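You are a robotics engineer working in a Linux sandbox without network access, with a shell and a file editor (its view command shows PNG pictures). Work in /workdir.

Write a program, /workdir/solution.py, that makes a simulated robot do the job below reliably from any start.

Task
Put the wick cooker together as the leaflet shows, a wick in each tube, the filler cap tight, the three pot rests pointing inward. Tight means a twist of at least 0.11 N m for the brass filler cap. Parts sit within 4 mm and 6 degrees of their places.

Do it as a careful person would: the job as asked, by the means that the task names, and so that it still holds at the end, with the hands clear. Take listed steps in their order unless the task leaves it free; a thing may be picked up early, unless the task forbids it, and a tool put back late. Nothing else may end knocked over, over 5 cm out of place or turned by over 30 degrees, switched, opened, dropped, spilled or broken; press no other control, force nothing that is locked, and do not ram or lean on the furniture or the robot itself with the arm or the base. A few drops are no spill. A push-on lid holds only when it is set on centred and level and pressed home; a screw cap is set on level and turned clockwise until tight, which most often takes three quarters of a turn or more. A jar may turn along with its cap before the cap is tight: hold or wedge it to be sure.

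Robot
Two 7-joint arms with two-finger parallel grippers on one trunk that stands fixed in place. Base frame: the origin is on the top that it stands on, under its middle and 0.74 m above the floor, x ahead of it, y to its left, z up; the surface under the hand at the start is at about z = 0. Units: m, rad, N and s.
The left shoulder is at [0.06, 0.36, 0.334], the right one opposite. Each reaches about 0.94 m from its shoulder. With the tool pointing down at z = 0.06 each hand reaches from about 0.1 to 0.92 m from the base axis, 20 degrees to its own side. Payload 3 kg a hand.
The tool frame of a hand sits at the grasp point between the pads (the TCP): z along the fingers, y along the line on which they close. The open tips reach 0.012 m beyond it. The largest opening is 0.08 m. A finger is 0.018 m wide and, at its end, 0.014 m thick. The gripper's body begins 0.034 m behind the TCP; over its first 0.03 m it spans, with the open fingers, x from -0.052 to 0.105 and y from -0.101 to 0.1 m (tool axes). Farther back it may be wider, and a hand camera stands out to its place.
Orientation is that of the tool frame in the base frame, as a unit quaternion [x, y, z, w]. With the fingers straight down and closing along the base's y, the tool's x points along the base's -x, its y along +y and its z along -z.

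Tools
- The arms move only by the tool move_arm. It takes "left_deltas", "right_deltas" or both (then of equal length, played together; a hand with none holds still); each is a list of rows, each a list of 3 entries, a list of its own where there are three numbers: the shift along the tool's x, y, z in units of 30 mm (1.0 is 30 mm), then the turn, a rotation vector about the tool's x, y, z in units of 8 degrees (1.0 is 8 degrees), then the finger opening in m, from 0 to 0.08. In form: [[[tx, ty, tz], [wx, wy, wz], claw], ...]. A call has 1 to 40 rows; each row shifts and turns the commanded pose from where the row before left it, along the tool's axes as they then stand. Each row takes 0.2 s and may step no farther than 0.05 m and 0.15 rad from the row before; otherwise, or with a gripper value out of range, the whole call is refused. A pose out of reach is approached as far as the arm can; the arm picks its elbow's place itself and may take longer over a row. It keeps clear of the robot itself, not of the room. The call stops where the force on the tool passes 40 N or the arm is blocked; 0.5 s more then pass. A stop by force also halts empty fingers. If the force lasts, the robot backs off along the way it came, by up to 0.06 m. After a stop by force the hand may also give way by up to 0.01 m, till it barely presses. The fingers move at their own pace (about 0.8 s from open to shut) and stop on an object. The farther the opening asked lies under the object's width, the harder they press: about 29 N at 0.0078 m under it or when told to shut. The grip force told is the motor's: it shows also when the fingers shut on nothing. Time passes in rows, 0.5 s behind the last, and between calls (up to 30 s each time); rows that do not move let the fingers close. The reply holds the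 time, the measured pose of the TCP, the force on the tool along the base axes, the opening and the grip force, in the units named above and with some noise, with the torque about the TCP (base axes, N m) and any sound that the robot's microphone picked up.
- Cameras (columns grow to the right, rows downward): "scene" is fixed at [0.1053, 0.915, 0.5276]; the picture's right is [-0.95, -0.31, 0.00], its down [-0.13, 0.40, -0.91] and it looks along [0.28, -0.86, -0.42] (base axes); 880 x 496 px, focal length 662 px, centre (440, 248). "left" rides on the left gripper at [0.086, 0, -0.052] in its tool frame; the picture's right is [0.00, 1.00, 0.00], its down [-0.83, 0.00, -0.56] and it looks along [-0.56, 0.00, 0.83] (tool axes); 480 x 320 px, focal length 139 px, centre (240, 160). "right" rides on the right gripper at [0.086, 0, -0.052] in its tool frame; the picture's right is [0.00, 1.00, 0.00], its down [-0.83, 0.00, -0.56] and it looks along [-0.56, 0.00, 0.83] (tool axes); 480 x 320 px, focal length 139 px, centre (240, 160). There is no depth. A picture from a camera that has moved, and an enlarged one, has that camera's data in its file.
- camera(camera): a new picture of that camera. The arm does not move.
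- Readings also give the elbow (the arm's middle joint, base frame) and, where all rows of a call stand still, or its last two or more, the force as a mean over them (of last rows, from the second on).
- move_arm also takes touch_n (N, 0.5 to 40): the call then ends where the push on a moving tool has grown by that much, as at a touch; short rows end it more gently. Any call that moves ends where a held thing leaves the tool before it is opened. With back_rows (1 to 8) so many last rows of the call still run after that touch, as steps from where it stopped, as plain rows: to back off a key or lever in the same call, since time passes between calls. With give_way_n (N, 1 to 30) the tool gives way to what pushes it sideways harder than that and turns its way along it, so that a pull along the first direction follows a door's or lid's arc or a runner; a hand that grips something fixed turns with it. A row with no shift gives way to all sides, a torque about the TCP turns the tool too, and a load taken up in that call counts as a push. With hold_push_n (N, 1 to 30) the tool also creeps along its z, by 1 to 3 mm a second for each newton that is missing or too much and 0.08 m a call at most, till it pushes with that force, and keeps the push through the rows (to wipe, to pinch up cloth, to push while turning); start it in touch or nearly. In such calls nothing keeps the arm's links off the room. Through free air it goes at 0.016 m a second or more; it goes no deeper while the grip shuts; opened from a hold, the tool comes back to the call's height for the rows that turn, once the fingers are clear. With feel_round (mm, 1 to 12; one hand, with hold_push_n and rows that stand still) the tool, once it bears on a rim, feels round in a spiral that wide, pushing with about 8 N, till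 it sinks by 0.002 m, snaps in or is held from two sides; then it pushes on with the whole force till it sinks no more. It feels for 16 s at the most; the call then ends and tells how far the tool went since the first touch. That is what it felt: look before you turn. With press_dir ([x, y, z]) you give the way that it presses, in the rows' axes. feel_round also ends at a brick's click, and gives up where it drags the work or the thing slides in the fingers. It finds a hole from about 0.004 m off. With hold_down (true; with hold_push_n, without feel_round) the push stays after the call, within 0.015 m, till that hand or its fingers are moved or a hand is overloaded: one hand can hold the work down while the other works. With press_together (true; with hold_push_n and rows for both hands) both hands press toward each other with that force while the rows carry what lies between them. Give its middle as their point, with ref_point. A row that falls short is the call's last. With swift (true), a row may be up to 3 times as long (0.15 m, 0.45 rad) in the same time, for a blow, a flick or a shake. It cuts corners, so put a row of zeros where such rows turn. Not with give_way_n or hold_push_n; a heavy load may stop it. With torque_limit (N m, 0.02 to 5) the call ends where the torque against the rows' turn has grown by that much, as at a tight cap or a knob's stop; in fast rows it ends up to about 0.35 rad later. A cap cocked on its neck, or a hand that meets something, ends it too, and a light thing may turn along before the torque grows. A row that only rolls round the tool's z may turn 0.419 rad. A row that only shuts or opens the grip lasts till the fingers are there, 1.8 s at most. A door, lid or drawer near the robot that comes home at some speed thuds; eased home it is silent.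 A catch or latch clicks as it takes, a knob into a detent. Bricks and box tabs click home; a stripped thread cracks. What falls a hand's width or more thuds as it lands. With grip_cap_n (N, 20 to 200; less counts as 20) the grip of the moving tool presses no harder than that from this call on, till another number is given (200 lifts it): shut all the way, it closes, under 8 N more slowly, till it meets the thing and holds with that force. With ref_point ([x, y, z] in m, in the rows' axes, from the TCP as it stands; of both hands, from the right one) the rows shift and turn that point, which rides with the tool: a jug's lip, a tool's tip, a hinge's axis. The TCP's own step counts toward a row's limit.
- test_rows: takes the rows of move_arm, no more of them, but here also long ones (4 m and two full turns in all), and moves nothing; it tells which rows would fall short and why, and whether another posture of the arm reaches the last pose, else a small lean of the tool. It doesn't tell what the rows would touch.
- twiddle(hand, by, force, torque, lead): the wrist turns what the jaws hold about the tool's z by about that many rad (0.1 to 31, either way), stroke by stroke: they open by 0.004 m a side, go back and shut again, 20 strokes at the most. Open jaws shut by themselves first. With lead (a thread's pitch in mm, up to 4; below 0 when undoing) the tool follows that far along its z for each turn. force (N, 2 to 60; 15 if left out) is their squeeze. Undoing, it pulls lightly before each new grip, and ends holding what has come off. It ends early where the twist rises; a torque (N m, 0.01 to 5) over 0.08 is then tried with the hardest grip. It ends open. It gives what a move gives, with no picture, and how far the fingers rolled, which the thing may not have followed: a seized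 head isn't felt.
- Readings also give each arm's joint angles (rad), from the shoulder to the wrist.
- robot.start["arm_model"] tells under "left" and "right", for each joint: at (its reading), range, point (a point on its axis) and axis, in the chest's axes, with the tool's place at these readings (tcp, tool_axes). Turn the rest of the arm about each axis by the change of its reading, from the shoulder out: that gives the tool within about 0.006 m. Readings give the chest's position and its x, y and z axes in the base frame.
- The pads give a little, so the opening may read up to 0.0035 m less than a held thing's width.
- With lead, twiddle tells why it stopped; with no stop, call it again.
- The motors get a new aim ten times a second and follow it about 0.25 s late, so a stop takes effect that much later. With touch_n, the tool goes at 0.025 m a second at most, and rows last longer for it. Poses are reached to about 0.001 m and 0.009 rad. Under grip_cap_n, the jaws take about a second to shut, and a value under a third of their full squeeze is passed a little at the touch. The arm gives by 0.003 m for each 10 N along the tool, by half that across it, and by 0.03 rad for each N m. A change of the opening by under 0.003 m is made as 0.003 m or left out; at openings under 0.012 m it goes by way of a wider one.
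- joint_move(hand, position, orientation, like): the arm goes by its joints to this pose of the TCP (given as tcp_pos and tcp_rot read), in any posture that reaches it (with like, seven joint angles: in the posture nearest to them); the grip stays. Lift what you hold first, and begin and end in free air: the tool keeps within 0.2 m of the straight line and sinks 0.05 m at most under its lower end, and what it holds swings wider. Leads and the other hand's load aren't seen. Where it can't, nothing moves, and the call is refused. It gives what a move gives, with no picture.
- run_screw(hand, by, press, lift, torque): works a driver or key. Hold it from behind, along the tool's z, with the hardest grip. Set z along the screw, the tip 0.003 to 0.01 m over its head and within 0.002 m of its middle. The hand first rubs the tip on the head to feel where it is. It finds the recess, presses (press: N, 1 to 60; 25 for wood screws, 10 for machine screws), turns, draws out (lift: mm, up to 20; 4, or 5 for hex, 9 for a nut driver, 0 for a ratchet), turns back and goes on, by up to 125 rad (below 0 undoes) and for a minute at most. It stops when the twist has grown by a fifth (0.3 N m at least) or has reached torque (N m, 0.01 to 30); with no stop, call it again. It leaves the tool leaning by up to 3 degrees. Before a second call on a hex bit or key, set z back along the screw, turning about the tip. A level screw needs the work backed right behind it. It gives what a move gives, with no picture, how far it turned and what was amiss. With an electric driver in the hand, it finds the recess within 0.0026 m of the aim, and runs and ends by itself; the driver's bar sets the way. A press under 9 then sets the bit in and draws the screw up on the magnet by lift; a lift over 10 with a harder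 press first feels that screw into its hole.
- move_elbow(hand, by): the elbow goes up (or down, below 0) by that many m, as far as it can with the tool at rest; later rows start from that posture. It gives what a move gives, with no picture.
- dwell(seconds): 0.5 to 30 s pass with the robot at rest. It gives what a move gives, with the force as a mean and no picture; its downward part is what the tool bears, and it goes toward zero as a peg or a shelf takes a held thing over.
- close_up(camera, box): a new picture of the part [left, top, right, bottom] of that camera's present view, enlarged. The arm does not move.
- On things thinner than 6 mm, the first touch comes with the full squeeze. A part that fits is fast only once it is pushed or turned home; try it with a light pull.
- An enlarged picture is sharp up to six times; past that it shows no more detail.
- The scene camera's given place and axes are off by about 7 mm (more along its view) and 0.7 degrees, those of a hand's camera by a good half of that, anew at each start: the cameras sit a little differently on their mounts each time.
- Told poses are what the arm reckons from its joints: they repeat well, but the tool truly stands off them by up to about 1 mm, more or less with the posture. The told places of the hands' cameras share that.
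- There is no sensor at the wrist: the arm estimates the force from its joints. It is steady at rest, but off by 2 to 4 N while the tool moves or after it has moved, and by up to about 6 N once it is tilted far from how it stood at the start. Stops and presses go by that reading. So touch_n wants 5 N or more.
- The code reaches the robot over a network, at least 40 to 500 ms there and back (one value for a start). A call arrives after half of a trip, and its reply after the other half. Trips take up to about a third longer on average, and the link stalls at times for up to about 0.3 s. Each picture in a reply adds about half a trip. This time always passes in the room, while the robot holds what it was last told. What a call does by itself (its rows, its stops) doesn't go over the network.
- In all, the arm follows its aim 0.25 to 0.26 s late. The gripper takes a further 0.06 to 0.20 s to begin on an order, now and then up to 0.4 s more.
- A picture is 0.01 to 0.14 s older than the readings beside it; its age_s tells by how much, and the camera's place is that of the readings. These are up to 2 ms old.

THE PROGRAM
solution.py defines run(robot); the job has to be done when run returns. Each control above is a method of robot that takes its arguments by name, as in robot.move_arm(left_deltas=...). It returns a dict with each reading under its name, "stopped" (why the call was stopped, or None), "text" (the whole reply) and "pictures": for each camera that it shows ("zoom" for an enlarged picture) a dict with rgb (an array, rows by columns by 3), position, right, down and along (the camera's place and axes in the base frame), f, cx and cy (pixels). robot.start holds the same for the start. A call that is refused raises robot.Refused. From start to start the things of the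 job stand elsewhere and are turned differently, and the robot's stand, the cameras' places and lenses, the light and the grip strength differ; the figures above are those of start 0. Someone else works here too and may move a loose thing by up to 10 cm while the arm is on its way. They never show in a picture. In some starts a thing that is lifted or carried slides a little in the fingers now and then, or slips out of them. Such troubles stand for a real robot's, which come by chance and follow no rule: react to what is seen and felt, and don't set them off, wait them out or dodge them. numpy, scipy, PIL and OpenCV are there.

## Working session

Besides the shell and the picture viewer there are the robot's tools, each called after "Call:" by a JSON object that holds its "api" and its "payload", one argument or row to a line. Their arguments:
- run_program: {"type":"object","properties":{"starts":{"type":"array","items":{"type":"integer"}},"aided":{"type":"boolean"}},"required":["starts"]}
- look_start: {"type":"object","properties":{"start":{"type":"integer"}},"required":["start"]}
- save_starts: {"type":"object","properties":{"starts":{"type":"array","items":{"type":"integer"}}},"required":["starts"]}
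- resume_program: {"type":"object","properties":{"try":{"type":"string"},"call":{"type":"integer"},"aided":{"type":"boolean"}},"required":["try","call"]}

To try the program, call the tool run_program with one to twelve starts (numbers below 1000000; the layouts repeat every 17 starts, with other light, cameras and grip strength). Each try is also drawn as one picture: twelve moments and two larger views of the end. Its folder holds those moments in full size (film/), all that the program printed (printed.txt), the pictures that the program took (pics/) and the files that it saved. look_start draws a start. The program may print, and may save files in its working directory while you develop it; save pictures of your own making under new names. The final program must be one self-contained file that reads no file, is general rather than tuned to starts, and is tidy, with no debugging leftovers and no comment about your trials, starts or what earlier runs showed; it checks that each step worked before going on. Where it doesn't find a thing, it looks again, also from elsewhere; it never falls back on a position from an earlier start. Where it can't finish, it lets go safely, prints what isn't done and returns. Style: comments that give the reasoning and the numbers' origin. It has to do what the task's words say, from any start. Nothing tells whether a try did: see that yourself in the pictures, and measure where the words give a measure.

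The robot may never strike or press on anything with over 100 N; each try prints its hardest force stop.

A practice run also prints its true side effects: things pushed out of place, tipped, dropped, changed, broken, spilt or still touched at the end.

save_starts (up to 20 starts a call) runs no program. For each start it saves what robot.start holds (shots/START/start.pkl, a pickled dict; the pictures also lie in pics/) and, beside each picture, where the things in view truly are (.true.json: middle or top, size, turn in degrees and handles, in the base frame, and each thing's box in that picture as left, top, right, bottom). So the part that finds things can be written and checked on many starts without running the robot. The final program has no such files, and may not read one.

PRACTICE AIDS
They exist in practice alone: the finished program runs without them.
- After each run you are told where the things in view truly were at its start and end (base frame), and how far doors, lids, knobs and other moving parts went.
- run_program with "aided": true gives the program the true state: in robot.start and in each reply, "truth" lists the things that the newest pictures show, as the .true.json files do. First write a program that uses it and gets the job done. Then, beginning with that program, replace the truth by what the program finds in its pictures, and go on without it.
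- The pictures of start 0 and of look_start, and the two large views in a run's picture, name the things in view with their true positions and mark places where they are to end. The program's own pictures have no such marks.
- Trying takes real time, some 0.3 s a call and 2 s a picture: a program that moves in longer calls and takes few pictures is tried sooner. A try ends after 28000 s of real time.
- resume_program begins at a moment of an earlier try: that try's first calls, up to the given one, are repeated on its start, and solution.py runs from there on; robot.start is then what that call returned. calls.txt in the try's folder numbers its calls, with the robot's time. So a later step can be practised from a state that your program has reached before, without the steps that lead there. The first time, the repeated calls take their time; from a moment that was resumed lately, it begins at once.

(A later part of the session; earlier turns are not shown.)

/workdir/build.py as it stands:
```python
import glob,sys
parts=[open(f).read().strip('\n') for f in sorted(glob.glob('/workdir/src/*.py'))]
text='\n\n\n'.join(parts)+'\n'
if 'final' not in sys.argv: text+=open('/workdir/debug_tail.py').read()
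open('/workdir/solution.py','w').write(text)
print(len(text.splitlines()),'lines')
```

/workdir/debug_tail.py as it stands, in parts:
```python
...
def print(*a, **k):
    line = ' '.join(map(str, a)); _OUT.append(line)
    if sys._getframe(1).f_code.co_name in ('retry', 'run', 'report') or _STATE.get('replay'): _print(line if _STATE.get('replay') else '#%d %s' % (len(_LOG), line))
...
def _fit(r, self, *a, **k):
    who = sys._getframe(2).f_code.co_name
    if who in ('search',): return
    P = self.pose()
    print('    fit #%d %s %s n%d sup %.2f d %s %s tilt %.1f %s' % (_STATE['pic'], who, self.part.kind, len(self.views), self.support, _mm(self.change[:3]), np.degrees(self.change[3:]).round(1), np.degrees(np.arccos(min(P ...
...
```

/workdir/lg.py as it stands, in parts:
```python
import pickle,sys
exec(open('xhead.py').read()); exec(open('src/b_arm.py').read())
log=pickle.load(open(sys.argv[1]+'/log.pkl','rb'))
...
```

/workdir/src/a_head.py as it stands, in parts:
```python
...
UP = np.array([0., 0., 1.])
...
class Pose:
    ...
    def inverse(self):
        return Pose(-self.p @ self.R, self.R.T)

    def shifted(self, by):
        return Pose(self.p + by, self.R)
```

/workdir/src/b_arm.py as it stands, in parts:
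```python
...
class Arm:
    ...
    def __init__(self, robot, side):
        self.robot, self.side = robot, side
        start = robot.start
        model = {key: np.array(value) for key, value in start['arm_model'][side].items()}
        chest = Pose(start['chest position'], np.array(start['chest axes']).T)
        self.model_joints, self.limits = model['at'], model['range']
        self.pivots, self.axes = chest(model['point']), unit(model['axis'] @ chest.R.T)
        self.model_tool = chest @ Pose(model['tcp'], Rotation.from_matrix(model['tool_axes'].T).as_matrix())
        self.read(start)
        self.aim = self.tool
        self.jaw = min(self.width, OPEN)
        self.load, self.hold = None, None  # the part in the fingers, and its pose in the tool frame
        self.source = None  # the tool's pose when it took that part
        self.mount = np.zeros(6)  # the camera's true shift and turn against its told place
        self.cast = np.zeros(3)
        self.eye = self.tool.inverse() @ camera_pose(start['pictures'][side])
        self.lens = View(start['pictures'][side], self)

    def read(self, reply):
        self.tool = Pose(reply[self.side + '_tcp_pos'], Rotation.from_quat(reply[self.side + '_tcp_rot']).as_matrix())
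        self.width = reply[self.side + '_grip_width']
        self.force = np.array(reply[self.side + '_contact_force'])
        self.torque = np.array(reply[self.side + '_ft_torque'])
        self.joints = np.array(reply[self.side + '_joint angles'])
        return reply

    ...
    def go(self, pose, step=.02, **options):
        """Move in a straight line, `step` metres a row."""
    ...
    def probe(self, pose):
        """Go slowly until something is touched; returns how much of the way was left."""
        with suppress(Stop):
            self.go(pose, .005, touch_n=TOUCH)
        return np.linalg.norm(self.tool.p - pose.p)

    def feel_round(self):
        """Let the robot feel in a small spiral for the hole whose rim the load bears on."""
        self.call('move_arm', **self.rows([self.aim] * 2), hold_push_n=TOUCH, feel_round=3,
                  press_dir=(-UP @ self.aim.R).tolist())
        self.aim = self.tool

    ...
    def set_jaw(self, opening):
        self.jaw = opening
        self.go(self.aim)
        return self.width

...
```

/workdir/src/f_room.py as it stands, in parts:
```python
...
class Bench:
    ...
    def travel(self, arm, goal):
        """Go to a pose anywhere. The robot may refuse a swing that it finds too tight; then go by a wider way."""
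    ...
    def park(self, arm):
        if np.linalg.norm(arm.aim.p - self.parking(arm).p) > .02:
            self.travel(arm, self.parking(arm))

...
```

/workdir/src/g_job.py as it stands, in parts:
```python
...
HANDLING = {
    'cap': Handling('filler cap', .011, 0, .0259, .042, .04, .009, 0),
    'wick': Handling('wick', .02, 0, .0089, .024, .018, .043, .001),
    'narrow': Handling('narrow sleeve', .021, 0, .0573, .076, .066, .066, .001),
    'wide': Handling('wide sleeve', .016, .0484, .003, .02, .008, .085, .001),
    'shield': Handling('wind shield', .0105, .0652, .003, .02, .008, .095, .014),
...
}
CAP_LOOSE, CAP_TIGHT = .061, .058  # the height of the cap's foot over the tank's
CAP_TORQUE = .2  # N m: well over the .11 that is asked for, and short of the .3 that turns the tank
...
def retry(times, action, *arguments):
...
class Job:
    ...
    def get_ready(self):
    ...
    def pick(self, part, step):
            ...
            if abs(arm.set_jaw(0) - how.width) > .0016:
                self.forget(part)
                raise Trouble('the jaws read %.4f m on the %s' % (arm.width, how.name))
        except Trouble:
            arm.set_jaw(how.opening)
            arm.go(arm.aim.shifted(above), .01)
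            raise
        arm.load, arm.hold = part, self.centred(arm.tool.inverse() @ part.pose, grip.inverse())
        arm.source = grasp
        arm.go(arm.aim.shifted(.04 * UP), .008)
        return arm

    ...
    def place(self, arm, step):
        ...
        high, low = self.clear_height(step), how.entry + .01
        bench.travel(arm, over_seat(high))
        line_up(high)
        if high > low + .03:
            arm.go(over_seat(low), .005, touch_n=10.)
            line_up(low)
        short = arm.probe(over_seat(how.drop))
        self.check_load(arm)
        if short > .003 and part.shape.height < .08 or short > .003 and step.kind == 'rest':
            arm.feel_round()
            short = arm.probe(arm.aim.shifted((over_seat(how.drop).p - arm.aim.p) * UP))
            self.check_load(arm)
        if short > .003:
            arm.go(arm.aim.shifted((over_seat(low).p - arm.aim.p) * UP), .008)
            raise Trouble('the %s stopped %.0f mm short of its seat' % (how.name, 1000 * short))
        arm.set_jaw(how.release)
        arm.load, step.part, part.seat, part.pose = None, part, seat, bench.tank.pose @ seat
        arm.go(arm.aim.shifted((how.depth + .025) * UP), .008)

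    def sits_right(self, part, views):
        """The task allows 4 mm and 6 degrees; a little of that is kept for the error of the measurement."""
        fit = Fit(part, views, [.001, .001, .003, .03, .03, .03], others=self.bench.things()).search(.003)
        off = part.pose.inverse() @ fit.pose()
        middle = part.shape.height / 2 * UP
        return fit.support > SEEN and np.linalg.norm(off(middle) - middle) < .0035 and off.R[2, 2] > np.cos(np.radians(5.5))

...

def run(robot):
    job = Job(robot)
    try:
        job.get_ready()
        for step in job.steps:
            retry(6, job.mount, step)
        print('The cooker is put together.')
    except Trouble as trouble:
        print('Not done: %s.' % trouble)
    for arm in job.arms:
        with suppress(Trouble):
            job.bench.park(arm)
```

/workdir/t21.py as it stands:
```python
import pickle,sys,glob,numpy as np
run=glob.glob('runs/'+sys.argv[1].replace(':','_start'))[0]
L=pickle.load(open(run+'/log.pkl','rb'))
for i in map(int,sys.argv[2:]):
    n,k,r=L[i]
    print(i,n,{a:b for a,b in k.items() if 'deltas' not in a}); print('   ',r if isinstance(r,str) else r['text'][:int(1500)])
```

```bash
cd /workdir && python - <<'E'
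p='src/g_job.py'; s=open(p).read()
s=s.replace("        arm.source = grasp\n","        arm.source = part.pose\n")
s=s.replace('''        if short > .003 and part.shape.height < .08 or short > .003 and step.kind == 'rest':
''','''        if short > .003 and step.kind not in SLEEVES:
''')
s=s.replace('''    def sits_right(self, part, views):''','''    def put_back(self, arm):
        """Set the part in the fingers down where it came from."""
        part, home = arm.load, arm.source @ arm.hold.inverse()
        self.bench.travel(arm, home.shifted(.04 * UP))
        if arm.probe(home) > .01:  # on the rim of its holder
            arm.feel_round()
            arm.probe(arm.aim.shifted((home.p - arm.aim.p) * UP))
        arm.set_jaw(HANDLING[part.kind].release)
        arm.load, part.pose = None, arm.source
        arm.go(arm.aim.shifted(.04 * UP), .008)

    def sits_right(self, part, views):''')
old=s[s.index('def run(robot):'):]
new='''def run(robot):
    job = Job(robot)
    try:
        job.get_ready()
        for step in job.steps:
            retry(8, job.mount, step)
        print('The cooker is put together.')
    except Trouble as trouble:
        left = ', '.join(step.how.name for step in job.steps if not step.done)
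        print('Giving up: %s. Not mounted: %s.' % (trouble, left))
    for arm in job.arms:
        with suppress(Trouble):
            if arm.load:
                retry(2, job.put_back, arm)
            job.bench.park(arm)
'''
s=s.replace(old,new)
s=s.replace("CAP_LOOSE, CAP_TIGHT = .061","SLEEVES = ('narrow', 'wide', 'shield')\nCAP_LOOSE, CAP_TIGHT = .061")
open(p,'w').write(s)
p='src/b_arm.py'; s=open(p).read()
s=s.replace("# the tool's pose when it took that part","# where that part stood")
open(p,'w').write(s)
E
cat dryall.sh; python build.py; time (python fake.py 3 6 > /tmp/f1 2>&1 & python fake.py 4 7 > /tmp/f2 2>&1; wait); tail -n 8 /tmp/f1 /tmp/f2
```

```text
export OMP_NUM_THREADS=1 OPENBLAS_NUM_THREADS=1; (python fake.py 0 1 2 3 4 5 6 7 8 > v/o1.txt 2>&1 & python fake.py 9 10 11 12 13 14 15 16 > v/o2.txt 2>&1; wait); cat v/o1.txt v/o2.txt | grep -v "^twiddle\|^The cooker" | uniq
1611 lines
==> /tmp/f1 <==
The cooker is put together.
3 ca:r0 tw:l2.0 wi:l0 wi:l12 wi:l0 wi:l0 wi:l0 wi:l0 na:r40 wi:r24 sh:l0 sp:l12 re:r0 re:r0 re:l0 calls 287 pics 143 47s
The cooker is put together.
6 ca:r0 tw:l2.0 wi:l0 wi:l12 wi:l0 wi:l0 wi:l0 wi:l0 na:r24 wi:r40 sh:l0 sp:l0 re:r0 re:r0 re:l0 calls 285 pics 143 58s

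==> /tmp/f2 <==
The cooker is put together.
4 ca:l0 tw:l2.0 wi:l0 wi:l12 wi:l0 wi:l0 wi:l0 wi:l0 na:l24 wi:r12 sh:l0 sp:l12 re:r0 re:r0 re:l0 calls 279 pics 143 41s
The cooker is put together.
7 ca:r12 tw:l2.0 wi:l0 wi:l12 wi:l0 wi:l0 wi:l0 wi:l0 na:r0 wi:r0 sh:l0 sp:l24 re:r12 re:r0 re:r0 calls 285 pics 143 42s
real	1m45.882s
user	3m8.359s
sys	0m0.170s
```

Call:
{"api": "run_program", "payload": {
  "starts": [3,4,6,7],
  "aided": true
}}

```text
start 3: the program ran to its end; ended at 799 s after 442 calls; force stops 0; side effects: none; picture: runs/033_start3/film.png
truly, at the start (base frame, m): green fuel tank middle [0.362, 0.018, 0.062], turned -90.0 degrees; cotton wick middle [0.252, -0.152, 0.041], turned -90.0 degrees; cotton wick middle [0.252, -0.2, 0.041], turned -90.0 degrees; cotton wick middle [0.252, -0.248, 0.041], turned -90.0 degrees; cotton wick middle [0.302, -0.152, 0.041], turned -90.0 degrees; cotton wick middle [0.302, -0.2, 0.041], turned -90.0 degrees; cotton wick middle [0.302, -0.248, 0.041], turned -90.0 degrees; narrow burner sleeve middle [0.204, 0.378, 0.047], turned 148.0 degrees; wide burner sleeve middle [0.144, 0.202, 0.043], turned -3.0 degrees; wind shield middle [0.38, 0.293, 0.054], turned -79.0 degrees; flame spreader middle [0.291, -0.339, 0.021], turned 121.0 degrees; iron pot rest middle [0.438, -0.147, 0.072], turned 0.0 degrees; iron pot rest middle [0.438, -0.197, 0.072], turned 0.0 degrees; iron pot rest middle [0.438, -0.247, 0.072], turned 0.0 degrees; brass filler cap middle [0.459, -0.325, 0.016], turned 38.0 degrees; leaflet middle [0.635, -0.013, 0.133], turned -90.0 degrees
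truly, at the end (base frame, m): green fuel tank middle [0.362, 0.018, 0.062], turned -90.0 degrees; cotton wick middle [0.362, -0.02, 0.106], turned -150.0 degrees; cotton wick middle [0.395, 0.037, 0.106], turned -15.0 degrees; cotton wick middle [0.329, 0.037, 0.106], turned -105.0 degrees; cotton wick middle [0.329, -0.001, 0.106], turned -120.0 degrees; cotton wick middle [0.395, -0.001, 0.106], turned 120.0 degrees; cotton wick middle [0.361, 0.057, 0.106], turned -15.0 degrees; narrow burner sleeve middle [0.36, 0.018, 0.116], turned 178.0 degrees; wide burner sleeve middle [0.36, 0.02, 0.116], turned 57.0 degrees; wind shield middle [0.361, 0.019, 0.109], turned -110.0 degrees; flame spreader middle [0.361, 0.018, 0.163], turned -14.0 degrees; iron pot rest middle [0.329, -0.04, 0.127], turned -120.0 degrees; iron pot rest middle [0.428, 0.018, 0.127], turned 0.0 degrees; iron pot rest middle [0.328, 0.076, 0.127], turned 120.0 degrees; brass filler cap middle [0.275, 0.018, 0.074], turned 143.0 degrees
#441 The cooker is put together.
#443 calls 443 t 799 cpu 102

start 4: the program ran to its end; ended at 2330 s after 1321 calls; force stops 0; side effects: none; picture: runs/033_start4/film.png
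truly, at the start (base frame, m): green fuel tank middle [0.362, 0.018, 0.062], turned -90.0 degrees; cotton wick middle [0.252, -0.152, 0.041], turned -90.0 degrees; cotton wick middle [0.252, -0.2, 0.041], turned -90.0 degrees; cotton wick middle [0.252, -0.248, 0.041], turned -90.0 degrees; cotton wick middle [0.302, -0.152, 0.041], turned -90.0 degrees; cotton wick middle [0.302, -0.2, 0.041], turned -90.0 degrees; cotton wick middle [0.302, -0.248, 0.041], turned -90.0 degrees; narrow burner sleeve middle [0.304, 0.39, 0.049], turned -100.0 degrees; wide burner sleeve middle [0.184, 0.265, 0.048], turned 6.0 degrees; wind shield middle [0.432, 0.228, 0.054], turned -90.0 degrees; flame spreader middle [0.281, -0.334, 0.021], turned -1.0 degrees; iron pot rest middle [0.438, -0.147, 0.072], turned 0.0 degrees; iron pot rest middle [0.438, -0.197, 0.072], turned 0.0 degrees; iron pot rest middle [0.438, -0.247, 0.072], turned 0.0 degrees; brass filler cap middle [0.361, -0.303, 0.016], turned -117.0 degrees; leaflet middle [0.633, 0.014, 0.133], turned -90.0 degrees
truly, at the end (base frame, m): green fuel tank middle [0.358, 0.021, 0.062], turned -92.0 degrees; cotton wick middle [0.356, -0.017, 0.106], turned -92.0 degrees; cotton wick middle [0.391, 0.038, 0.106], turned -167.0 degrees; cotton wick middle [0.325, 0.041, 0.106], turned -92.0 degrees; cotton wick middle [0.325, 0.003, 0.106], turned 133.0 degrees; cotton wick middle [0.39, 0.0, 0.106], turned 118.0 degrees; cotton wick middle [0.36, 0.058, 0.106], turned 148.0 degrees; narrow burner sleeve middle [0.358, 0.02, 0.116], turned -176.0 degrees; wide burner sleeve middle [0.357, 0.022, 0.116], turned 63.0 degrees; wind shield middle [0.357, 0.021, 0.109], turned -92.0 degrees; flame spreader middle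 [0.358, 0.021, 0.163], turned -126.0 degrees; iron pot rest middle [0.223, -0.099, 0.008], turned -49.0 degrees; iron pot rest middle [0.203, -0.068, 0.009], turned -57.0 degrees; iron pot rest middle [0.323, -0.036, 0.127], turned -122.0 degrees; brass filler cap middle [0.271, 0.024, 0.074], turned 114.0 degrees
#316 Trying again: the wide sleeve is not where it was.
#425 Trying again: the pot rest stopped 26 mm short of its seat.
#465 Trying again: the pot rest is not where it was.
#519 Trying again: the pot rest is not where it was.
#650 Trying again: the pot rest is not where it was.
#699 Trying again: the pot rest is not where it was.
#809 Trying again: no pot rest was found.
#902 Trying again: the pot rest is not where it was.
#1015 Trying again: no pot rest was found.
#1111 Trying again: the pot rest is not where it was.
#1229 Trying again: no pot rest was found.
#1321 Giving up: the pot rest is not where it was. Not mounted: pot rest, pot rest.
#1322 calls 1322 t 2330 cpu 265

start 6: the program ran to its end; ended at 973 s after 447 calls; force stops 0; side effects: none; picture: runs/033_start6/film.png
truly, at the start (base frame, m): green fuel tank middle [0.362, 0.018, 0.062], turned -90.0 degrees; cotton wick middle [0.252, -0.152, 0.041], turned -90.0 degrees; cotton wick middle [0.252, -0.2, 0.041], turned -90.0 degrees; cotton wick middle [0.252, -0.248, 0.041], turned -90.0 degrees; cotton wick middle [0.302, -0.152, 0.041], turned -90.0 degrees; cotton wick middle [0.302, -0.2, 0.041], turned -90.0 degrees; cotton wick middle [0.302, -0.248, 0.041], turned -90.0 degrees; narrow burner sleeve middle [0.218, 0.314, 0.051], turned 25.0 degrees; wide burner sleeve middle [0.069, 0.141, 0.043], turned -4.0 degrees; wind shield middle [0.414, 0.319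, 0.054], turned 41.0 degrees; flame spreader middle [0.342, -0.304, 0.021], turned -90.0 degrees; iron pot rest middle [0.438, -0.147, 0.072], turned 0.0 degrees; iron pot rest middle [0.438, -0.197, 0.072], turned 0.0 degrees; iron pot rest middle [0.438, -0.247, 0.072], turned 0.0 degrees; brass filler cap middle [0.45, -0.336, 0.016], turned -32.0 degrees; leaflet middle [0.627, 0.013, 0.133], turned -89.0 degrees
truly, at the end (base frame, m): green fuel tank middle [0.362, 0.018, 0.062], turned -90.0 degrees; cotton wick middle [0.362, -0.02, 0.106], turned -150.0 degrees; cotton wick middle [0.395, 0.037, 0.106], turned 135.0 degrees; cotton wick middle [0.329, 0.037, 0.106], turned -90.0 degrees; cotton wick middle [0.329, -0.001, 0.106], turned 1.0 degrees; cotton wick middle [0.395, -0.001, 0.106], turned 120.0 degrees; cotton wick middle [0.362, 0.056, 0.106], turned 135.0 degrees; narrow burner sleeve middle [0.363, 0.017, 0.116], turned 86.0 degrees; wide burner sleeve middle [0.361, 0.02, 0.116], turned 87.0 degrees; wind shield middle [0.363, 0.017, 0.109], turned 12.0 degrees; flame spreader middle [0.362, 0.018, 0.163], turned 135.0 degrees; iron pot rest middle [0.329, -0.04, 0.127], turned -120.0 degrees; iron pot rest middle [0.429, 0.017, 0.127], turned 2.0 degrees; iron pot rest middle [0.329, 0.076, 0.127], turned 121.0 degrees; brass filler cap middle [0.275, 0.018, 0.074], turned 28.0 degrees
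#446 The cooker is put together.
#448 calls 448 t 972 cpu 112

start 7: the program ran to its end; ended at 808 s after 380 calls; force stops 0; side effects: none; picture: runs/033_start7/film.png
truly, at the start (base frame, m): green fuel tank middle [0.372, 0.008, 0.062], turned 102.0 degrees; cotton wick middle [0.243, -0.15, 0.041], turned -89.0 degrees; cotton wick middle [0.244, -0.198, 0.041], turned -89.0 degrees; cotton wick middle [0.244, -0.246, 0.041], turned -89.0 degrees; cotton wick middle [0.293, -0.15, 0.041], turned -89.0 degrees; cotton wick middle [0.294, -0.198, 0.041], turned -89.0 degrees; cotton wick middle [0.294, -0.246, 0.041], turned -89.0 degrees; narrow burner sleeve middle [0.305, 0.336, 0.051], turned 153.0 degrees; wide burner sleeve middle [0.18, 0.219, 0.049], turned 67.0 degrees; wind shield middle [0.426, 0.303, 0.054], turned 94.0 degrees; flame spreader middle [0.288, -0.348, 0.019], turned 10.0 degrees; iron pot rest middle [0.429, -0.143, 0.072], turned 1.0 degrees; iron pot rest middle [0.43, -0.193, 0.072], turned 1.0 degrees; iron pot rest middle [0.431, -0.243, 0.072], turned 1.0 degrees; brass filler cap middle [0.478, -0.275, 0.016], turned 179.0 degrees; leaflet middle [0.625, 0.109, 0.133], turned -89.0 degrees
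truly, at the end (base frame, m): green fuel tank middle [0.373, 0.009, 0.062], turned 102.0 degrees; cotton wick middle [0.365, 0.045, 0.106], turned 148.0 degrees; cotton wick middle [0.344, -0.017, 0.106], turned 87.0 degrees; cotton wick middle [0.248, -0.236, 0.04], turned -89.0 degrees; cotton wick middle [0.402, 0.034, 0.106], turned -34.0 degrees; cotton wick middle [0.337, 0.021, 0.106], turned 133.0 degrees; cotton wick middle [0.38, -0.028, 0.106], turned 127.0 degrees; narrow burner sleeve middle [0.305, 0.336, 0.051], turned 153.0 degrees; wide burner sleeve middle [0.18, 0.219, 0.048], turned 67.0 degrees; wind shield middle [0.426, 0.303, 0.054], turned 94.0 degrees; flame spreader middle [0.288, -0.35, 0.019], turned 9.0 degrees; iron pot rest middle [0.429, -0.143, 0.071], turned 1.0 degrees; iron pot rest middle [0.429, -0.193, 0.071], turned 1.0 degrees; iron pot rest middle [0.43, -0.243, 0.071], turned 1.0 degrees; brass filler cap middle [0.458, 0.026, 0.074], turned -168.0 degrees
#239 Trying again: the wick slipped out of the fingers.
#275 Trying again: the left arm stopped (it fell short).
#291 Trying again: the left arm stopped (it fell short).
#307 Trying again: the left arm stopped (it fell short).
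#323 Trying again: the left arm stopped (it fell short).
#339 Trying again: the left arm stopped (it fell short).
#355 Trying again: the left arm stopped (it fell short).
#371 Giving up: the left arm stopped (it fell short). Not mounted: wick, wick, narrow sleeve, wide sleeve, wind shield, flame spreader, pot rest, pot rest, pot rest.
#381 calls 381 t 808 cpu 63
```

```bash
cd /workdir; grep -n "== rest" runs/033_start4/debug.txt | head -3; awk '/== rest/{c++} c>=1 && c<=4' runs/033_start4/debug.txt | cut -c1-170 | head -70
```

```text
2173:== rest  call 395 t 803 cpu 123
2367:== rest  call 425 t 868 cpu 130
2557:== rest  call 465 t 916 cpu 139
== rest  call 395 t 803 cpu 123
  plan right [ 0.4553 -0.1465  0.1279] lean 1 yaw -179
    fit #399 hop rest n1 sup 0.61 d [-0.3 1.6 -0.2] [-0.4  0.7  4.2] tilt 2.8 err [-1.0 -2.0 1.1] true tilt 3
    fit #399 hop rest n1 sup 0.61 d [-0.3 1.6 -0.2] [-0.4  0.7  4.2] tilt 2.8 err [-1.0 -2.0 1.1] true tilt 3
    fit #399 hop rest n1 sup 0.61 d [-0.3 1.6 -0.2] [-0.4  0.7  4.2] tilt 2.8 err [-1.0 -2.0 1.1] true tilt 3
    fit #399 hop rest n1 sup 0.61 d [-0.3 1.6 -0.2] [-0.4  0.7  4.2] tilt 2.8 err [-1.0 -2.0 1.1] true tilt 3
    fit #399 hop rest n1 sup 0.61 d [-0.3 1.6 -0.2] [-0.4  0.7  4.2] tilt 2.8 err [-1.0 -2.0 1.1] true tilt 3
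    fit #399 hop rest n1 sup 0.61 d [-0.3 1.6 -0.2] [-0.4  0.7  4.2] tilt 2.8 err [-1.0 -2.0 1.1] true tilt 3
    fit #399 hop rest n1 sup 0.61 d [-0.3 1.6 -0.2] [-0.4  0.7  4.2] tilt 2.8 err [-1.0 -2.0 1.1] true tilt 3
    fit #399 hop rest n1 sup 0.61 d [-0.3 1.6 -0.2] [-0.4  0.7  4.2] tilt 2.8 err [-1.0 -2.0 1.1] true tilt 3
    fit #399 hop rest n1 sup 0.61 d [-0.3 1.6 -0.2] [-0.4  0.7  4.2] tilt 2.8 err [-1.0 -2.0 1.1] true tilt 3
    fit #399 hop rest n1 sup 0.61 d [-0.3 1.6 -0.2] [-0.4  0.7  4.2] tilt 2.8 err [-1.0 -2.0 1.1] true tilt 3
    fit #399 hop rest n1 sup 0.61 d [-0.3 1.6 -0.2] [-0.4  0.7  4.2] tilt 2.8 err [-1.0 -2.0 1.1] true tilt 3
    fit #399 hop rest n1 sup 0.61 d [-0.3 1.6 -0.2] [-0.4  0.7  4.2] tilt 2.8 err [-1.0 -2.0 1.1] true tilt 3
    fit #399 hop rest n1 sup 0.61 d [-0.3 1.6 -0.2] [-0.4  0.7  4.2] tilt 2.8 err [-1.0 -2.0 1.1] true tilt 3
    fit #399 hop rest n1 sup 0.61 d [-0.3 1.6 -0.2] [-0.4  0.7  4.2] tilt 2.8 err [-1.0 -2.0 1.1] true tilt 3
    fit #399 hop rest n1 sup 0.61 d [-0.3 1.6 -0.2] [-0.4  0.7  4.2] tilt 2.8 err [-1.0 -2.0 1.1] true tilt 3
    fit #399 hop rest n1 sup 0.61 d [-0.3 1.6 -0.2] [-0.4  0.7  4.2] tilt 2.8 err [-1.0 -2.0 1.1] true tilt 3
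    fit #399 hop rest n1 sup 0.61 d [-0.3 1.6 -0.2] [-0.4  0.7  4.2] tilt 2.8 err [-1.0 -2.0 1.1] true tilt 3
    fit #399 hop rest n1 sup 0.61 d [-0.3 1.6 -0.2] [-0.4  0.7  4.2] tilt 2.8 err [-1.0 -2.0 1.1] true tilt 3
    fit #399 hop rest n1 sup 0.61 d [-0.3 1.6 -0.2] [-0.4  0.7  4.2] tilt 2.8 err [-1.0 -2.0 1.1] true tilt 3
    fit #399 hop rest n1 sup 0.61 d [-0.3 1.6 -0.2] [-0.4  0.7  4.2] tilt 2.8 err [-1.0 -2.0 1.1] true tilt 3
    fit #399 hop rest n1 sup 0.61 d [-0.3 1.6 -0.2] [-0.4  0.7  4.2] tilt 2.8 err [-1.0 -2.0 1.1] true tilt 3
    fit #399 hop rest n1 sup 0.61 d [-0.3 1.6 -0.2] [-0.4  0.7  4.2] tilt 2.8 err [-1.0 -2.0 1.1] true tilt 3
    fit #399 hop rest n1 sup 0.61 d [-0.3 1.6 -0.2] [-0.4  0.7  4.2] tilt 2.8 err [-1.0 -2.0 1.1] true tilt 3
    fit #399 hop rest n1 sup 0.61 d [-0.3 1.6 -0.2] [-0.4  0.7  4.2] tilt 2.8 err [-1.0 -2.0 1.1] true tilt 3
    fit #399 hop rest n1 sup 0.61 d [-0.3 1.6 -0.2] [-0.4  0.7  4.2] tilt 2.8 err [-1.0 -2.0 1.1] true tilt 3
    fit #399 hop rest n1 sup 0.61 d [-0.3 1.6 -0.2] [-0.4  0.7  4.2] tilt 2.8 err [-1.0 -2.0 1.1] true tilt 3
    fit #399 hop rest n1 sup 0.61 d [-0.3 1.6 -0.2] [-0.4  0.7  4.2] tilt 2.8 err [-1.0 -2.0 1.1] true tilt 3
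    fit #399 hop rest n1 sup 0.61 d [-0.3 1.6 -0.2] [-0.4  0.7  4.2] tilt 2.8 err [-1.0 -2.0 1.1] true tilt 3
    fit #399 hop rest n1 sup 0.61 d [-0.3 1.6 -0.2] [-0.4  0.7  4.2] tilt 2.8 err [-1.0 -2.0 1.1] true tilt 3
    fit #399 hop rest n1 sup 0.63 d [-0.7 1.3 -0.9] [-0.2  0.4  4.3] tilt 2.5 err [-1.1 -2.1 0.3] true tilt 3
    fit #399 hop rest n1 sup 0.63 d [-0.7 1.3 -0.9] [-0.2  0.4  4.3] tilt 2.5 err [-1.1 -2.1 0.3] true tilt 3
    fit #399 hop rest n1 sup 0.63 d [-0.7 1.3 -0.9] [-0.2  0.4  4.3] tilt 2.5 err [-1.1 -2.1 0.3] true tilt 3
    fit #399 hop rest n1 sup 0.63 d [-0.7 1.3 -0.9] [-0.2  0.4  4.3] tilt 2.5 err [-1.1 -2.1 0.3] true tilt 3
    fit #399 hop rest n1 sup 0.63 d [-0.7 1.3 -0.9] [-0.2  0.4  4.3] tilt 2.5 err [-1.1 -2.1 0.3] true tilt 3
    fit #399 hop rest n1 sup 0.63 d [-0.7 1.3 -0.9] [-0.2  0.4  4.3] tilt 2.5 err [-1.1 -2.1 0.3] true tilt 3
    fit #399 hop rest n1 sup 0.63 d [-0.7 1.3 -0.9] [-0.2  0.4  4.3] tilt 2.5 err [-1.1 -2.1 0.3] true tilt 3
    fit #399 locate rest n1 sup 0.63 d [-0.7 1.3 -0.9] [-0.2  0.4  4.3] tilt 2.5 err [-1.1 -2.1 0.3] true tilt 3
    fit #399 hop rest n1 sup 0.66 d [-0.2 -0.1 -0.0] [-0.1  0.   0.1] tilt 2.6 err [-1.3 -2.3 1.2] true tilt 3
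    fit #399 hop rest n1 sup 0.66 d [-0.2 -0.1 -0.0] [-0.1  0.   0.1] tilt 2.6 err [-1.3 -2.3 1.2] true tilt 3
    fit #399 hop rest n1 sup 0.66 d [-0.2 -0.1 -0.0] [-0.1  0.   0.1] tilt 2.6 err [-1.3 -2.3 1.2] true tilt 3
    fit #399 hop rest n1 sup 0.66 d [-0.2 -0.1 -0.0] [-0.1  0.   0.1] tilt 2.6 err [-1.3 -2.3 1.2] true tilt 3
    fit #399 hop rest n1 sup 0.66 d [-0.2 -0.1 -0.0] [-0.1  0.   0.1] tilt 2.6 err [-1.3 -2.3 1.2] true tilt 3
    fit #399 hop rest n1 sup 0.66 d [-0.2 -0.1 -0.0] [-0.1  0.   0.1] tilt 2.6 err [-1.3 -2.3 1.2] true tilt 3
    fit #399 hop rest n1 sup 0.66 d [-0.2 -0.1 -0.0] [-0.1  0.   0.1] tilt 2.6 err [-1.3 -2.3 1.2] true tilt 3
    fit #399 hop rest n1 sup 0.66 d [-0.2 -0.1 -0.0] [-0.1  0.   0.1] tilt 2.6 err [-1.3 -2.3 1.2] true tilt 3
    fit #399 hop rest n1 sup 0.66 d [-0.2 -0.1 -0.0] [-0.1  0.   0.1] tilt 2.6 err [-1.3 -2.3 1.2] true tilt 3
    fit #399 hop rest n1 sup 0.66 d [-0.2 -0.1 -0.0] [-0.1  0.   0.1] tilt 2.6 err [-1.3 -2.3 1.2] true tilt 3
    fit #399 hop rest n1 sup 0.66 d [-0.2 -0.1 -0.0] [-0.1  0.   0.1] tilt 2.6 err [-1.3 -2.3 1.2] true tilt 3
    fit #399 hop rest n1 sup 0.66 d [-0.2 -0.1 -0.0] [-0.1  0.   0.1] tilt 2.6 err [-1.3 -2.3 1.2] true tilt 3
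    fit #399 hop rest n1 sup 0.66 d [-0.2 -0.1 -0.0] [-0.1  0.   0.1] tilt 2.6 err [-1.3 -2.3 1.2] true tilt 3
    fit #399 hop rest n1 sup 0.66 d [-0.2 -0.1 -0.0] [-0.1  0.   0.1] tilt 2.6 err [-1.3 -2.3 1.2] true tilt 3
    fit #399 hop rest n1 sup 0.66 d [-0.2 -0.1 -0.0] [-0.1  0.   0.1] tilt 2.6 err [-1.3 -2.3 1.2] true tilt 3
    fit #399 hop rest n1 sup 0.66 d [-0.2 -0.1 -0.0] [-0.1  0.   0.1] tilt 2.6 err [-1.3 -2.3 1.2] true tilt 3
    fit #399 hop rest n1 sup 0.66 d [-0.2 -0.1 -0.0] [-0.1  0.   0.1] tilt 2.6 err [-1.3 -2.3 1.2] true tilt 3
    fit #399 locate rest n1 sup 0.66 d [-0.2 -0.1 -0.0] [-0.1  0.   0.1] tilt 2.6 err [-1.3 -2.3 1.2] true tilt 3
    fit #399 confirm rest n1 sup 0.66 d [-0.0 -0.0 -0.2] [ 0.  -0.   0.1] tilt 2.6 err [-1.3 -2.3 1.0] true tilt 3
  plan right [ 0.4543 -0.1453  0.1278] lean 1 yaw -175
    fit #402 hop rest n2 sup 0.58 d [-0.1 -0.2 -0.6] [ 0.2 -0.1 -1.4] tilt 2.4 err [-1.3 -1.8 0.6] true tilt 3
    fit #402 hop rest n2 sup 0.58 d [-0.1 -0.2 -0.6] [ 0.2 -0.1 -1.4] tilt 2.4 err [-1.3 -1.8 0.6] true tilt 3
    fit #402 hop rest n2 sup 0.58 d [-0.1 -0.2 -0.6] [ 0.2 -0.1 -1.4] tilt 2.4 err [-1.3 -1.8 0.6] true tilt 3
    fit #402 hop rest n2 sup 0.58 d [-0.1 -0.2 -0.6] [ 0.2 -0.1 -1.4] tilt 2.4 err [-1.3 -1.8 0.6] true tilt 3
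    fit #402 hop rest n2 sup 0.58 d [-0.1 -0.2 -0.6] [ 0.2 -0.1 -1.4] tilt 2.4 err [-1.3 -1.8 0.6] true tilt 3
    fit #402 hop rest n2 sup 0.58 d [-0.1 -0.2 -0.6] [ 0.2 -0.1 -1.4] tilt 2.4 err [-1.3 -1.8 0.6] true tilt 3
    fit #402 hop rest n2 sup 0.58 d [-0.1 -0.2 -0.6] [ 0.2 -0.1 -1.4] tilt 2.4 err [-1.3 -1.8 0.6] true tilt 3
    fit #402 hop rest n2 sup 0.58 d [-0.1 -0.2 -0.6] [ 0.2 -0.1 -1.4] tilt 2.4 err [-1.3 -1.8 0.6] true tilt 3
    fit #402 hop rest n2 sup 0.58 d [-0.1 -0.2 -0.6] [ 0.2 -0.1 -1.4] tilt 2.4 err [-1.3 -1.8 0.6] true tilt 3
    fit #402 hop rest n2 sup 0.58 d [-0.1 -0.2 -0.6] [ 0.2 -0.1 -1.4] tilt 2.4 err [-1.3 -1.8 0.6] true tilt 3
    fit #402 hop rest n2 sup 0.58 d [-0.1 -0.2 -0.6] [ 0.2 -0.1 -1.4] tilt 2.4 err [-1.3 -1.8 0.6] true tilt 3
```

```bash
cd /workdir && grep -B22 -A40 "slipped out" runs/033_start7/debug.txt | cut -c1-200; cat lg2.py
```

```text
    fit #228 hop wick n3 sup 0.70 d [-0.0 -0.0 -0.2] [-0. -0. -0.] tilt 0.0 err [0.4 0.5 -0.2] true tilt 0
    fit #228 hop wick n3 sup 0.70 d [-0.0 -0.0 -0.2] [-0. -0. -0.] tilt 0.0 err [0.4 0.5 -0.2] true tilt 0
    fit #228 hop wick n3 sup 0.70 d [-0.0 -0.0 -0.2] [-0. -0. -0.] tilt 0.0 err [0.4 0.5 -0.2] true tilt 0
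    fit #228 hop wick n3 sup 0.70 d [-0.0 -0.0 -0.2] [-0. -0. -0.] tilt 0.0 err [0.4 0.5 -0.2] true tilt 0
    fit #228 hop wick n3 sup 0.70 d [-0.0 -0.0 -0.2] [-0. -0. -0.] tilt 0.0 err [0.4 0.5 -0.2] true tilt 0
    fit #228 hop wick n3 sup 0.70 d [-0.0 -0.0 -0.2] [-0. -0. -0.] tilt 0.0 err [0.4 0.5 -0.2] true tilt 0
    fit #228 hop wick n3 sup 0.70 d [-0.0 -0.0 -0.2] [-0. -0. -0.] tilt 0.0 err [0.4 0.5 -0.2] true tilt 0
    fit #228 hop wick n3 sup 0.70 d [-0.0 -0.0 -0.2] [-0. -0. -0.] tilt 0.0 err [0.4 0.5 -0.2] true tilt 0
    fit #228 hop wick n3 sup 0.70 d [-0.0 -0.0 -0.2] [-0. -0. -0.] tilt 0.0 err [0.4 0.5 -0.2] true tilt 0
    fit #228 hop wick n3 sup 0.70 d [-0.0 -0.0 -0.2] [-0. -0. -0.] tilt 0.0 err [0.4 0.5 -0.2] true tilt 0
    fit #228 hop wick n3 sup 0.70 d [-0.0 -0.0 -0.2] [-0. -0. -0.] tilt 0.0 err [0.4 0.5 -0.2] true tilt 0
    fit #228 hop wick n3 sup 0.70 d [-0.0 -0.0 -0.2] [-0. -0. -0.] tilt 0.0 err [0.4 0.5 -0.2] true tilt 0
    fit #228 hop wick n3 sup 0.70 d [-0.0 -0.0 -0.2] [-0. -0. -0.] tilt 0.0 err [0.4 0.5 -0.2] true tilt 0
    fit #228 hop wick n3 sup 0.70 d [-0.0 -0.0 -0.2] [-0. -0. -0.] tilt 0.0 err [0.4 0.5 -0.2] true tilt 0
    fit #228 hop wick n3 sup 0.70 d [-0.0 -0.0 -0.2] [-0. -0. -0.] tilt 0.0 err [0.4 0.5 -0.2] true tilt 0
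    fit #228 hop wick n3 sup 0.70 d [-0.0 -0.0 -0.2] [-0. -0. -0.] tilt 0.0 err [0.4 0.5 -0.2] true tilt 0
    fit #228 locate wick n3 sup 0.70 d [-0.0 -0.0 -0.2] [-0. -0. -0.] tilt 0.0 err [0.4 0.5 -0.2] true tilt 0
    fit #228 confirm wick n1 sup 0.67 d [-0.3 -0.3 -0.2] [-0.   0.1  0. ] tilt 0.1 err [0.1 0.2 -0.4] true tilt 0
  picked call 231 w 0.0086
    fit #234 measure_over_seat wick n2 sup 0.96 d [0.0 0.0 0.0] [ 0.1 -0.5 -0. ] tilt 0.6 err [-0.0 -0.0 0.5] true tilt 0
    fit #236 see_tank tank n2 sup 0.88 d [0.9 0.5 0.0] [-0.  0.  0.] tilt 0.0 err [0.7 0.2 -1.3] true tilt 0
   STOP 238 move_arm stopped in row 15 (left hand): the held thing left the tool; the commanded pose is now the measured one
Trying again: the wick slipped out of the fingers.
== wick  call 239 t 512 cpu 52
  scan [ 0.3818 -0.0289  0.    ]
  plan left [ 0.2435 -0.2465  0.0659] lean -0 yaw -105
    fit #253 hop wick n1 sup 0.78 d [1.3 0.2 -1.3] [-0. -0.  0.] tilt 0.1 err [0.9 -0.3 -1.4] true tilt 0
    fit #253 hop wick n1 sup 0.78 d [1.3 0.2 -1.3] [-0. -0.  0.] tilt 0.1 err [0.9 -0.3 -1.4] true tilt 0
    fit #253 hop wick n1 sup 0.78 d [1.3 0.2 -1.3] [-0. -0.  0.] tilt 0.1 err [0.9 -0.3 -1.4] true tilt 0
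    fit #253 hop wick n1 sup 0.78 d [1.3 0.2 -1.3] [-0. -0.  0.] tilt 0.1 err [0.9 -0.3 -1.4] true tilt 0
    fit #253 hop wick n1 sup 0.78 d [1.3 0.2 -1.3] [-0. -0.  0.] tilt 0.1 err [0.9 -0.3 -1.4] true tilt 0
    fit #253 hop wick n1 sup 0.79 d [1.3 0.2 -1.3] [-0.1 -0.   0. ] tilt 0.1 err [0.8 -0.3 -1.4] true tilt 0
    fit #253 hop wick n1 sup 0.79 d [1.3 0.2 -1.3] [-0.1 -0.   0. ] tilt 0.1 err [0.8 -0.3 -1.4] true tilt 0
    fit #253 hop wick n1 sup 0.79 d [1.3 0.2 -1.3] [-0.1 -0.   0. ] tilt 0.1 err [0.8 -0.3 -1.4] true tilt 0
    fit #253 hop wick n1 sup 0.79 d [1.3 0.2 -1.3] [-0.1 -0.   0. ] tilt 0.1 err [0.8 -0.3 -1.4] true tilt 0
    fit #253 hop wick n1 sup 0.79 d [1.3 0.2 -1.3] [-0.1 -0.   0. ] tilt 0.1 err [0.8 -0.3 -1.4] true tilt 0
    fit #253 hop wick n1 sup 0.79 d [1.3 0.2 -1.3] [-0.1 -0.   0. ] tilt 0.1 err [0.8 -0.3 -1.4] true tilt 0
    fit #253 hop wick n1 sup 0.79 d [1.3 0.2 -1.3] [-0.1 -0.   0. ] tilt 0.1 err [0.8 -0.3 -1.4] true tilt 0
    fit #253 locate wick n1 sup 0.79 d [1.3 0.2 -1.3] [-0.1 -0.   0. ] tilt 0.1 err [0.8 -0.3 -1.4] true tilt 0
    fit #253 hop wick n1 sup 0.75 d [-0.4 0.2 -0.1] [-0. -0.  0.] tilt 0.0 err [0.4 -0.1 -0.1] true tilt 0
    fit #253 hop wick n1 sup 0.75 d [-0.4 0.2 -0.1] [-0. -0.  0.] tilt 0.0 err [0.4 -0.1 -0.1] true tilt 0
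    fit #253 hop wick n1 sup 0.75 d [-0.4 0.2 -0.1] [-0. -0.  0.] tilt 0.0 err [0.4 -0.1 -0.1] true tilt 0
    fit #253 hop wick n1 sup 0.75 d [-0.4 0.2 -0.1] [-0. -0.  0.] tilt 0.0 err [0.4 -0.1 -0.1] true tilt 0
    fit #253 locate wick n1 sup 0.75 d [-0.4 0.2 -0.1] [-0. -0.  0.] tilt 0.0 err [0.4 -0.1 -0.1] true tilt 0
    fit #253 confirm wick n1 sup 0.75 d [0.1 -0.1 -0.2] [-0.1 -0.1  0. ] tilt 0.1 err [0.5 -0.1 -0.3] true tilt 0
  plan left [ 0.2444 -0.2461  0.0659] lean 0 yaw -105
    fit #258 hop wick n2 sup 0.75 d [0.1 -0.0 -0.1] [-0.   0.1 -0. ] tilt 0.1 err [0.4 -0.1 -0.2] true tilt 0
    fit #258 hop wick n2 sup 0.75 d [0.1 -0.0 -0.1] [-0.   0.1 -0. ] tilt 0.1 err [0.4 -0.1 -0.2] true tilt 0
    fit #258 hop wick n2 sup 0.75 d [0.1 -0.0 -0.1] [-0.   0.1 -0. ] tilt 0.1 err [0.4 -0.1 -0.2] true tilt 0
    fit #258 hop wick n2 sup 0.75 d [0.1 -0.0 -0.1] [-0.   0.1 -0. ] tilt 0.1 err [0.4 -0.1 -0.2] true tilt 0
    fit #258 hop wick n2 sup 0.75 d [0.1 -0.0 -0.1] [-0.   0.1 -0. ] tilt 0.1 err [0.4 -0.1 -0.2] true tilt 0
    fit #258 hop wick n2 sup 0.75 d [0.1 -0.0 -0.1] [-0.   0.1 -0. ] tilt 0.1 err [0.4 -0.1 -0.2] true tilt 0
    fit #258 hop wick n2 sup 0.75 d [0.1 -0.0 -0.1] [-0.   0.1 -0. ] tilt 0.1 err [0.4 -0.1 -0.2] true tilt 0
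    fit #258 hop wick n2 sup 0.75 d [0.1 -0.0 -0.1] [-0.   0.1 -0. ] tilt 0.1 err [0.4 -0.1 -0.2] true tilt 0
    fit #258 hop wick n2 sup 0.75 d [0.1 -0.0 -0.1] [-0.   0.1 -0. ] tilt 0.1 err [0.4 -0.1 -0.2] true tilt 0
    fit #258 hop wick n2 sup 0.75 d [0.1 -0.0 -0.1] [-0.   0.1 -0. ] tilt 0.1 err [0.4 -0.1 -0.2] true tilt 0
    fit #258 hop wick n2 sup 0.75 d [0.1 -0.0 -0.1] [-0.   0.1 -0. ] tilt 0.1 err [0.4 -0.1 -0.2] true tilt 0
    fit #258 hop wick n2 sup 0.75 d [0.1 -0.0 -0.1] [-0.   0.1 -0. ] tilt 0.1 err [0.4 -0.1 -0.2] true tilt 0
    fit #258 locate wick n2 sup 0.75 d [0.1 -0.0 -0.1] [-0.   0.1 -0. ] tilt 0.1 err [0.4 -0.1 -0.2] true tilt 0
    fit #258 hop wick n2 sup 0.74 d [-0.0 0.0 -0.1] [-0.  0.  0.] tilt 0.0 err [0.4 -0.1 -0.1] true tilt 0
    fit #258 hop wick n2 sup 0.74 d [-0.0 0.0 -0.1] [-0.  0.  0.] tilt 0.0 err [0.4 -0.1 -0.1] true tilt 0
    fit #258 hop wick n2 sup 0.74 d [-0.0 0.0 -0.1] [-0.  0.  0.] tilt 0.0 err [0.4 -0.1 -0.1] true tilt 0
    fit #258 hop wick n2 sup 0.74 d [-0.0 0.0 -0.1] [-0.  0.  0.] tilt 0.0 err [0.4 -0.1 -0.1] true tilt 0
import pickle,sys,numpy as np,cv2
from scipy.spatial.transform import Rotation as Ro
from geo import tile,show
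np.set_printoptions(suppress=True,linewidth=220,precision=4)
def dump(L,a,b,name=None):
    for i in range(a,min(b+1,len(L))):
        n,k,r=L[i]
        if isinstance(r,str): print(i,n,'REFUSED',r); continue
        if r.get('pictures'):
            print(i,n,[(t['name'][-10:],t['centre'],t['tilt'],t['yaw']) for t in r.get('truth') or [] if name and any(x in t['name'] for x in name.split(','))]); continue
        side=k.get('hand') or ('left' if 'left_deltas' in k else 'right')
        R=Ro.from_quat(r[side+'_tcp_rot']).as_matrix()
        print(i,n[:5],side[0],len(k.get(side+'_deltas',[])),{a:b for a,b in k.items() if a not in('left_deltas','right_deltas','like','orientation','hand','position')},np.array(r[side+'_tcp_pos']),'z',R[:,2].round(3),'F',r[side+'_contact_force'],'w',r[side+'_grip_width'],(r['stopped'] or '')[:60])
def pics(L,idx,cols=3,scale=1.,out='v/m.png'):
    ims=[]
    for i in idx:
        for p in L[i][2]['pictures'].values():
            im=cv2.imdecode(p['rgb'],1)[::-1,::-1]; im=cv2.resize(im,(int(480*scale),int(320*scale)),interpolation=cv2.INTER_AREA).copy()
            cv2.putText(im,str(i),(3,14),0,.5,(255,255,0),1); ims.append(im)
    while len(ims)%cols: ims.append(ims[0]*0)
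    cv2.imwrite(out,np.vstack([np.hstack(ims[j:j+cols]) for j in range(0,len(ims),cols)])[...,::-1])
if __name__=='__main__':
    import glob
    run=sys.argv[1] if '/' in sys.argv[1] else glob.glob('runs/'+sys.argv[1].replace(':','_start'))[0]
    L=pickle.load(open(run+'/log.pkl','rb')); a,b=int(sys.argv[2]),int(sys.argv[3])
    dump(L,a,b,sys.argv[4] if len(sys.argv)>4 else None)
    idx=[i for i in range(a,min(b+1,len(L))) if not isinstance(L[i][2],str) and L[i][2].get('pictures')]
    if idx: pics(L,idx[-12:],3,.85)
```

```bash
cd /workdir && sed -i "s/if who in ('search',): return/if who in ('search', 'hop'): return/" debug_tail.py && sed -i '/ hop /d' runs/033_start*/debug.txt && python lg2.py 033:7 237 240 wick | cut -c1-330; python lg2.py 033:7 258 276 | cut -c1-220; python t21.py 033:7 238 274 | cut -c1-400 | grep -v "^right\|joint\|elbow\|chest"
```

```text
237 move_ l 1 {} [ 0.3809 -0.0281  0.208 ] z [-0.012 -0.003 -1.   ] F [-2.0, -2.4, 0.5] w 0.0086 
238 move_ l 18 {'touch_n': 6.0} [ 0.3818 -0.0288  0.1513] z [-0.008 -0.005 -1.   ] F [-1.3, -0.6, 2.7] w 0.0 stopped in row 15 (left hand): the held thing left the tool;
239 joint l 0 {} [0.4924 0.0004 0.5095] z [-0.009 -0.007 -1.   ] F [-0.6, -0.8, -0.2] w 0.0 
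240 joint l 0 {} [0.3232 0.2166 0.8041] z [ 0.003 -0.005 -1.   ] F [-0.6, -1.8, 0.4] w 0.0 
258 close_up []
259 move_ l 1 {} [ 0.2443 -0.246   0.1012] z [ 0.001 -0.002 -1.   ] F [-1.2, 0.0, 2.8] w 0.0241 
260 move_ l 10 {'touch_n': 6.0} [ 0.2445 -0.2461  0.0655] z [ 0.001 -0.002 -1.   ] F [0.1, -1.4, 3.2] w 0.0241 
261 close_up []
262 move_ l 1 {} [ 0.2445 -0.2461  0.0657] z [ 0.001 -0.002 -1.   ] F [0.2, -1.4, 3.1] w 0.0086 
263 move_ l 8 {} [ 0.2443 -0.246   0.1066] z [ 0.001 -0.002 -1.   ] F [-1.2, 0.3, -0.3] w 0.0086 
264 move_ l 7 {} [ 0.2445 -0.2458  0.191 ] z [ 0.001 -0.002 -1.   ] F [-0.9, 0.5, -1.6] w 0.0086 
265 joint l 0 {} [ 0.3809 -0.0278  0.2077] z [-0.002  0.002 -1.   ] F [-1.3, -2.2, 0.5] w 0.0086 
266 close_up []
267 close_up []
268 close_up []
269 close_up []
270 move_ l 1 {} [ 0.3795 -0.0284  0.2076] z [ 0.006  0.001 -1.   ] F [-0.4, -1.2, 0.1] w 0.0086 
271 move_ l 18 {'touch_n': 6.0} [ 0.3797 -0.0283  0.1967] z [ 0.006  0.003 -1.   ] F [-1.2, -1.5, 2.5] w 0.0086 stopped in row 5 (left hand): the force on the tool changed 
272 move_ l 2 {'hold_push_n': 6.0, 'feel_round': 3, 'press_dir': [-0.007226969866366518, 0.00022573941296868017, 0.9999738596324763]} [ 0.3829 -0.0282  0.1961] z [ 0.004 -0.002 -1.   ] F [-4.2, 1.3, 6.9] w 0.0086 
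273 move_ l 16 {'touch_n': 6.0} [ 0.3834 -0.0283  0.1961] z [ 0.006  0.001 -1.   ] F [-0.8, -0.2, 3.5] w 0.0086 stopped in row 3 (left hand): the force on the tool changed 
274 move_ l 4 {} [ 0.3852 -0.0295  0.1955] z [ 0.011 -0.005 -1.   ] F [-2.3, 2.1, 27.7] w 0.0086 
275 move_ l 1 {} [ 0.3853 -0.0295  0.1955] z [ 0.011 -0.005 -1.   ] F [-1.9, 2.0, 27.3] w 0.0086 
276 joint l 0 {} [ 0.38   -0.0279  0.2077] z [-0.003  0.011 -1.   ] F [-0.1, 0.2, 0.5] w 0.0086 
238 move_arm {'touch_n': 6.0}
    time_s: 512.4
left_tcp_pos: [0.3818, -0.0288, 0.1513]
left_tcp_rot: [-0.104, 0.995, -0.002, -0.004]
left_contact_force: [-1.3, -0.6, 2.7]
left_ft_torque: [-0.01, -0.29, -0.02]
left_grip_width: 0.0
left_gripper_force: 16.6
stopped in row 15 (left hand): the held thing left the tool; the commanded pose is now the measured one
274 move_arm {}
    time_s: 592.8
left_tcp_pos: [0.3852, -0.0295, 0.1955]
left_tcp_rot: [0.995, 0.103, 0.005, 0.003]
left_contact_force: [-2.3, 2.1, 27.7]
left_ft_torque: [0.08, -0.22, 0.03]
left_grip_width: 0.0086
left_gripper_force: 22.3
```

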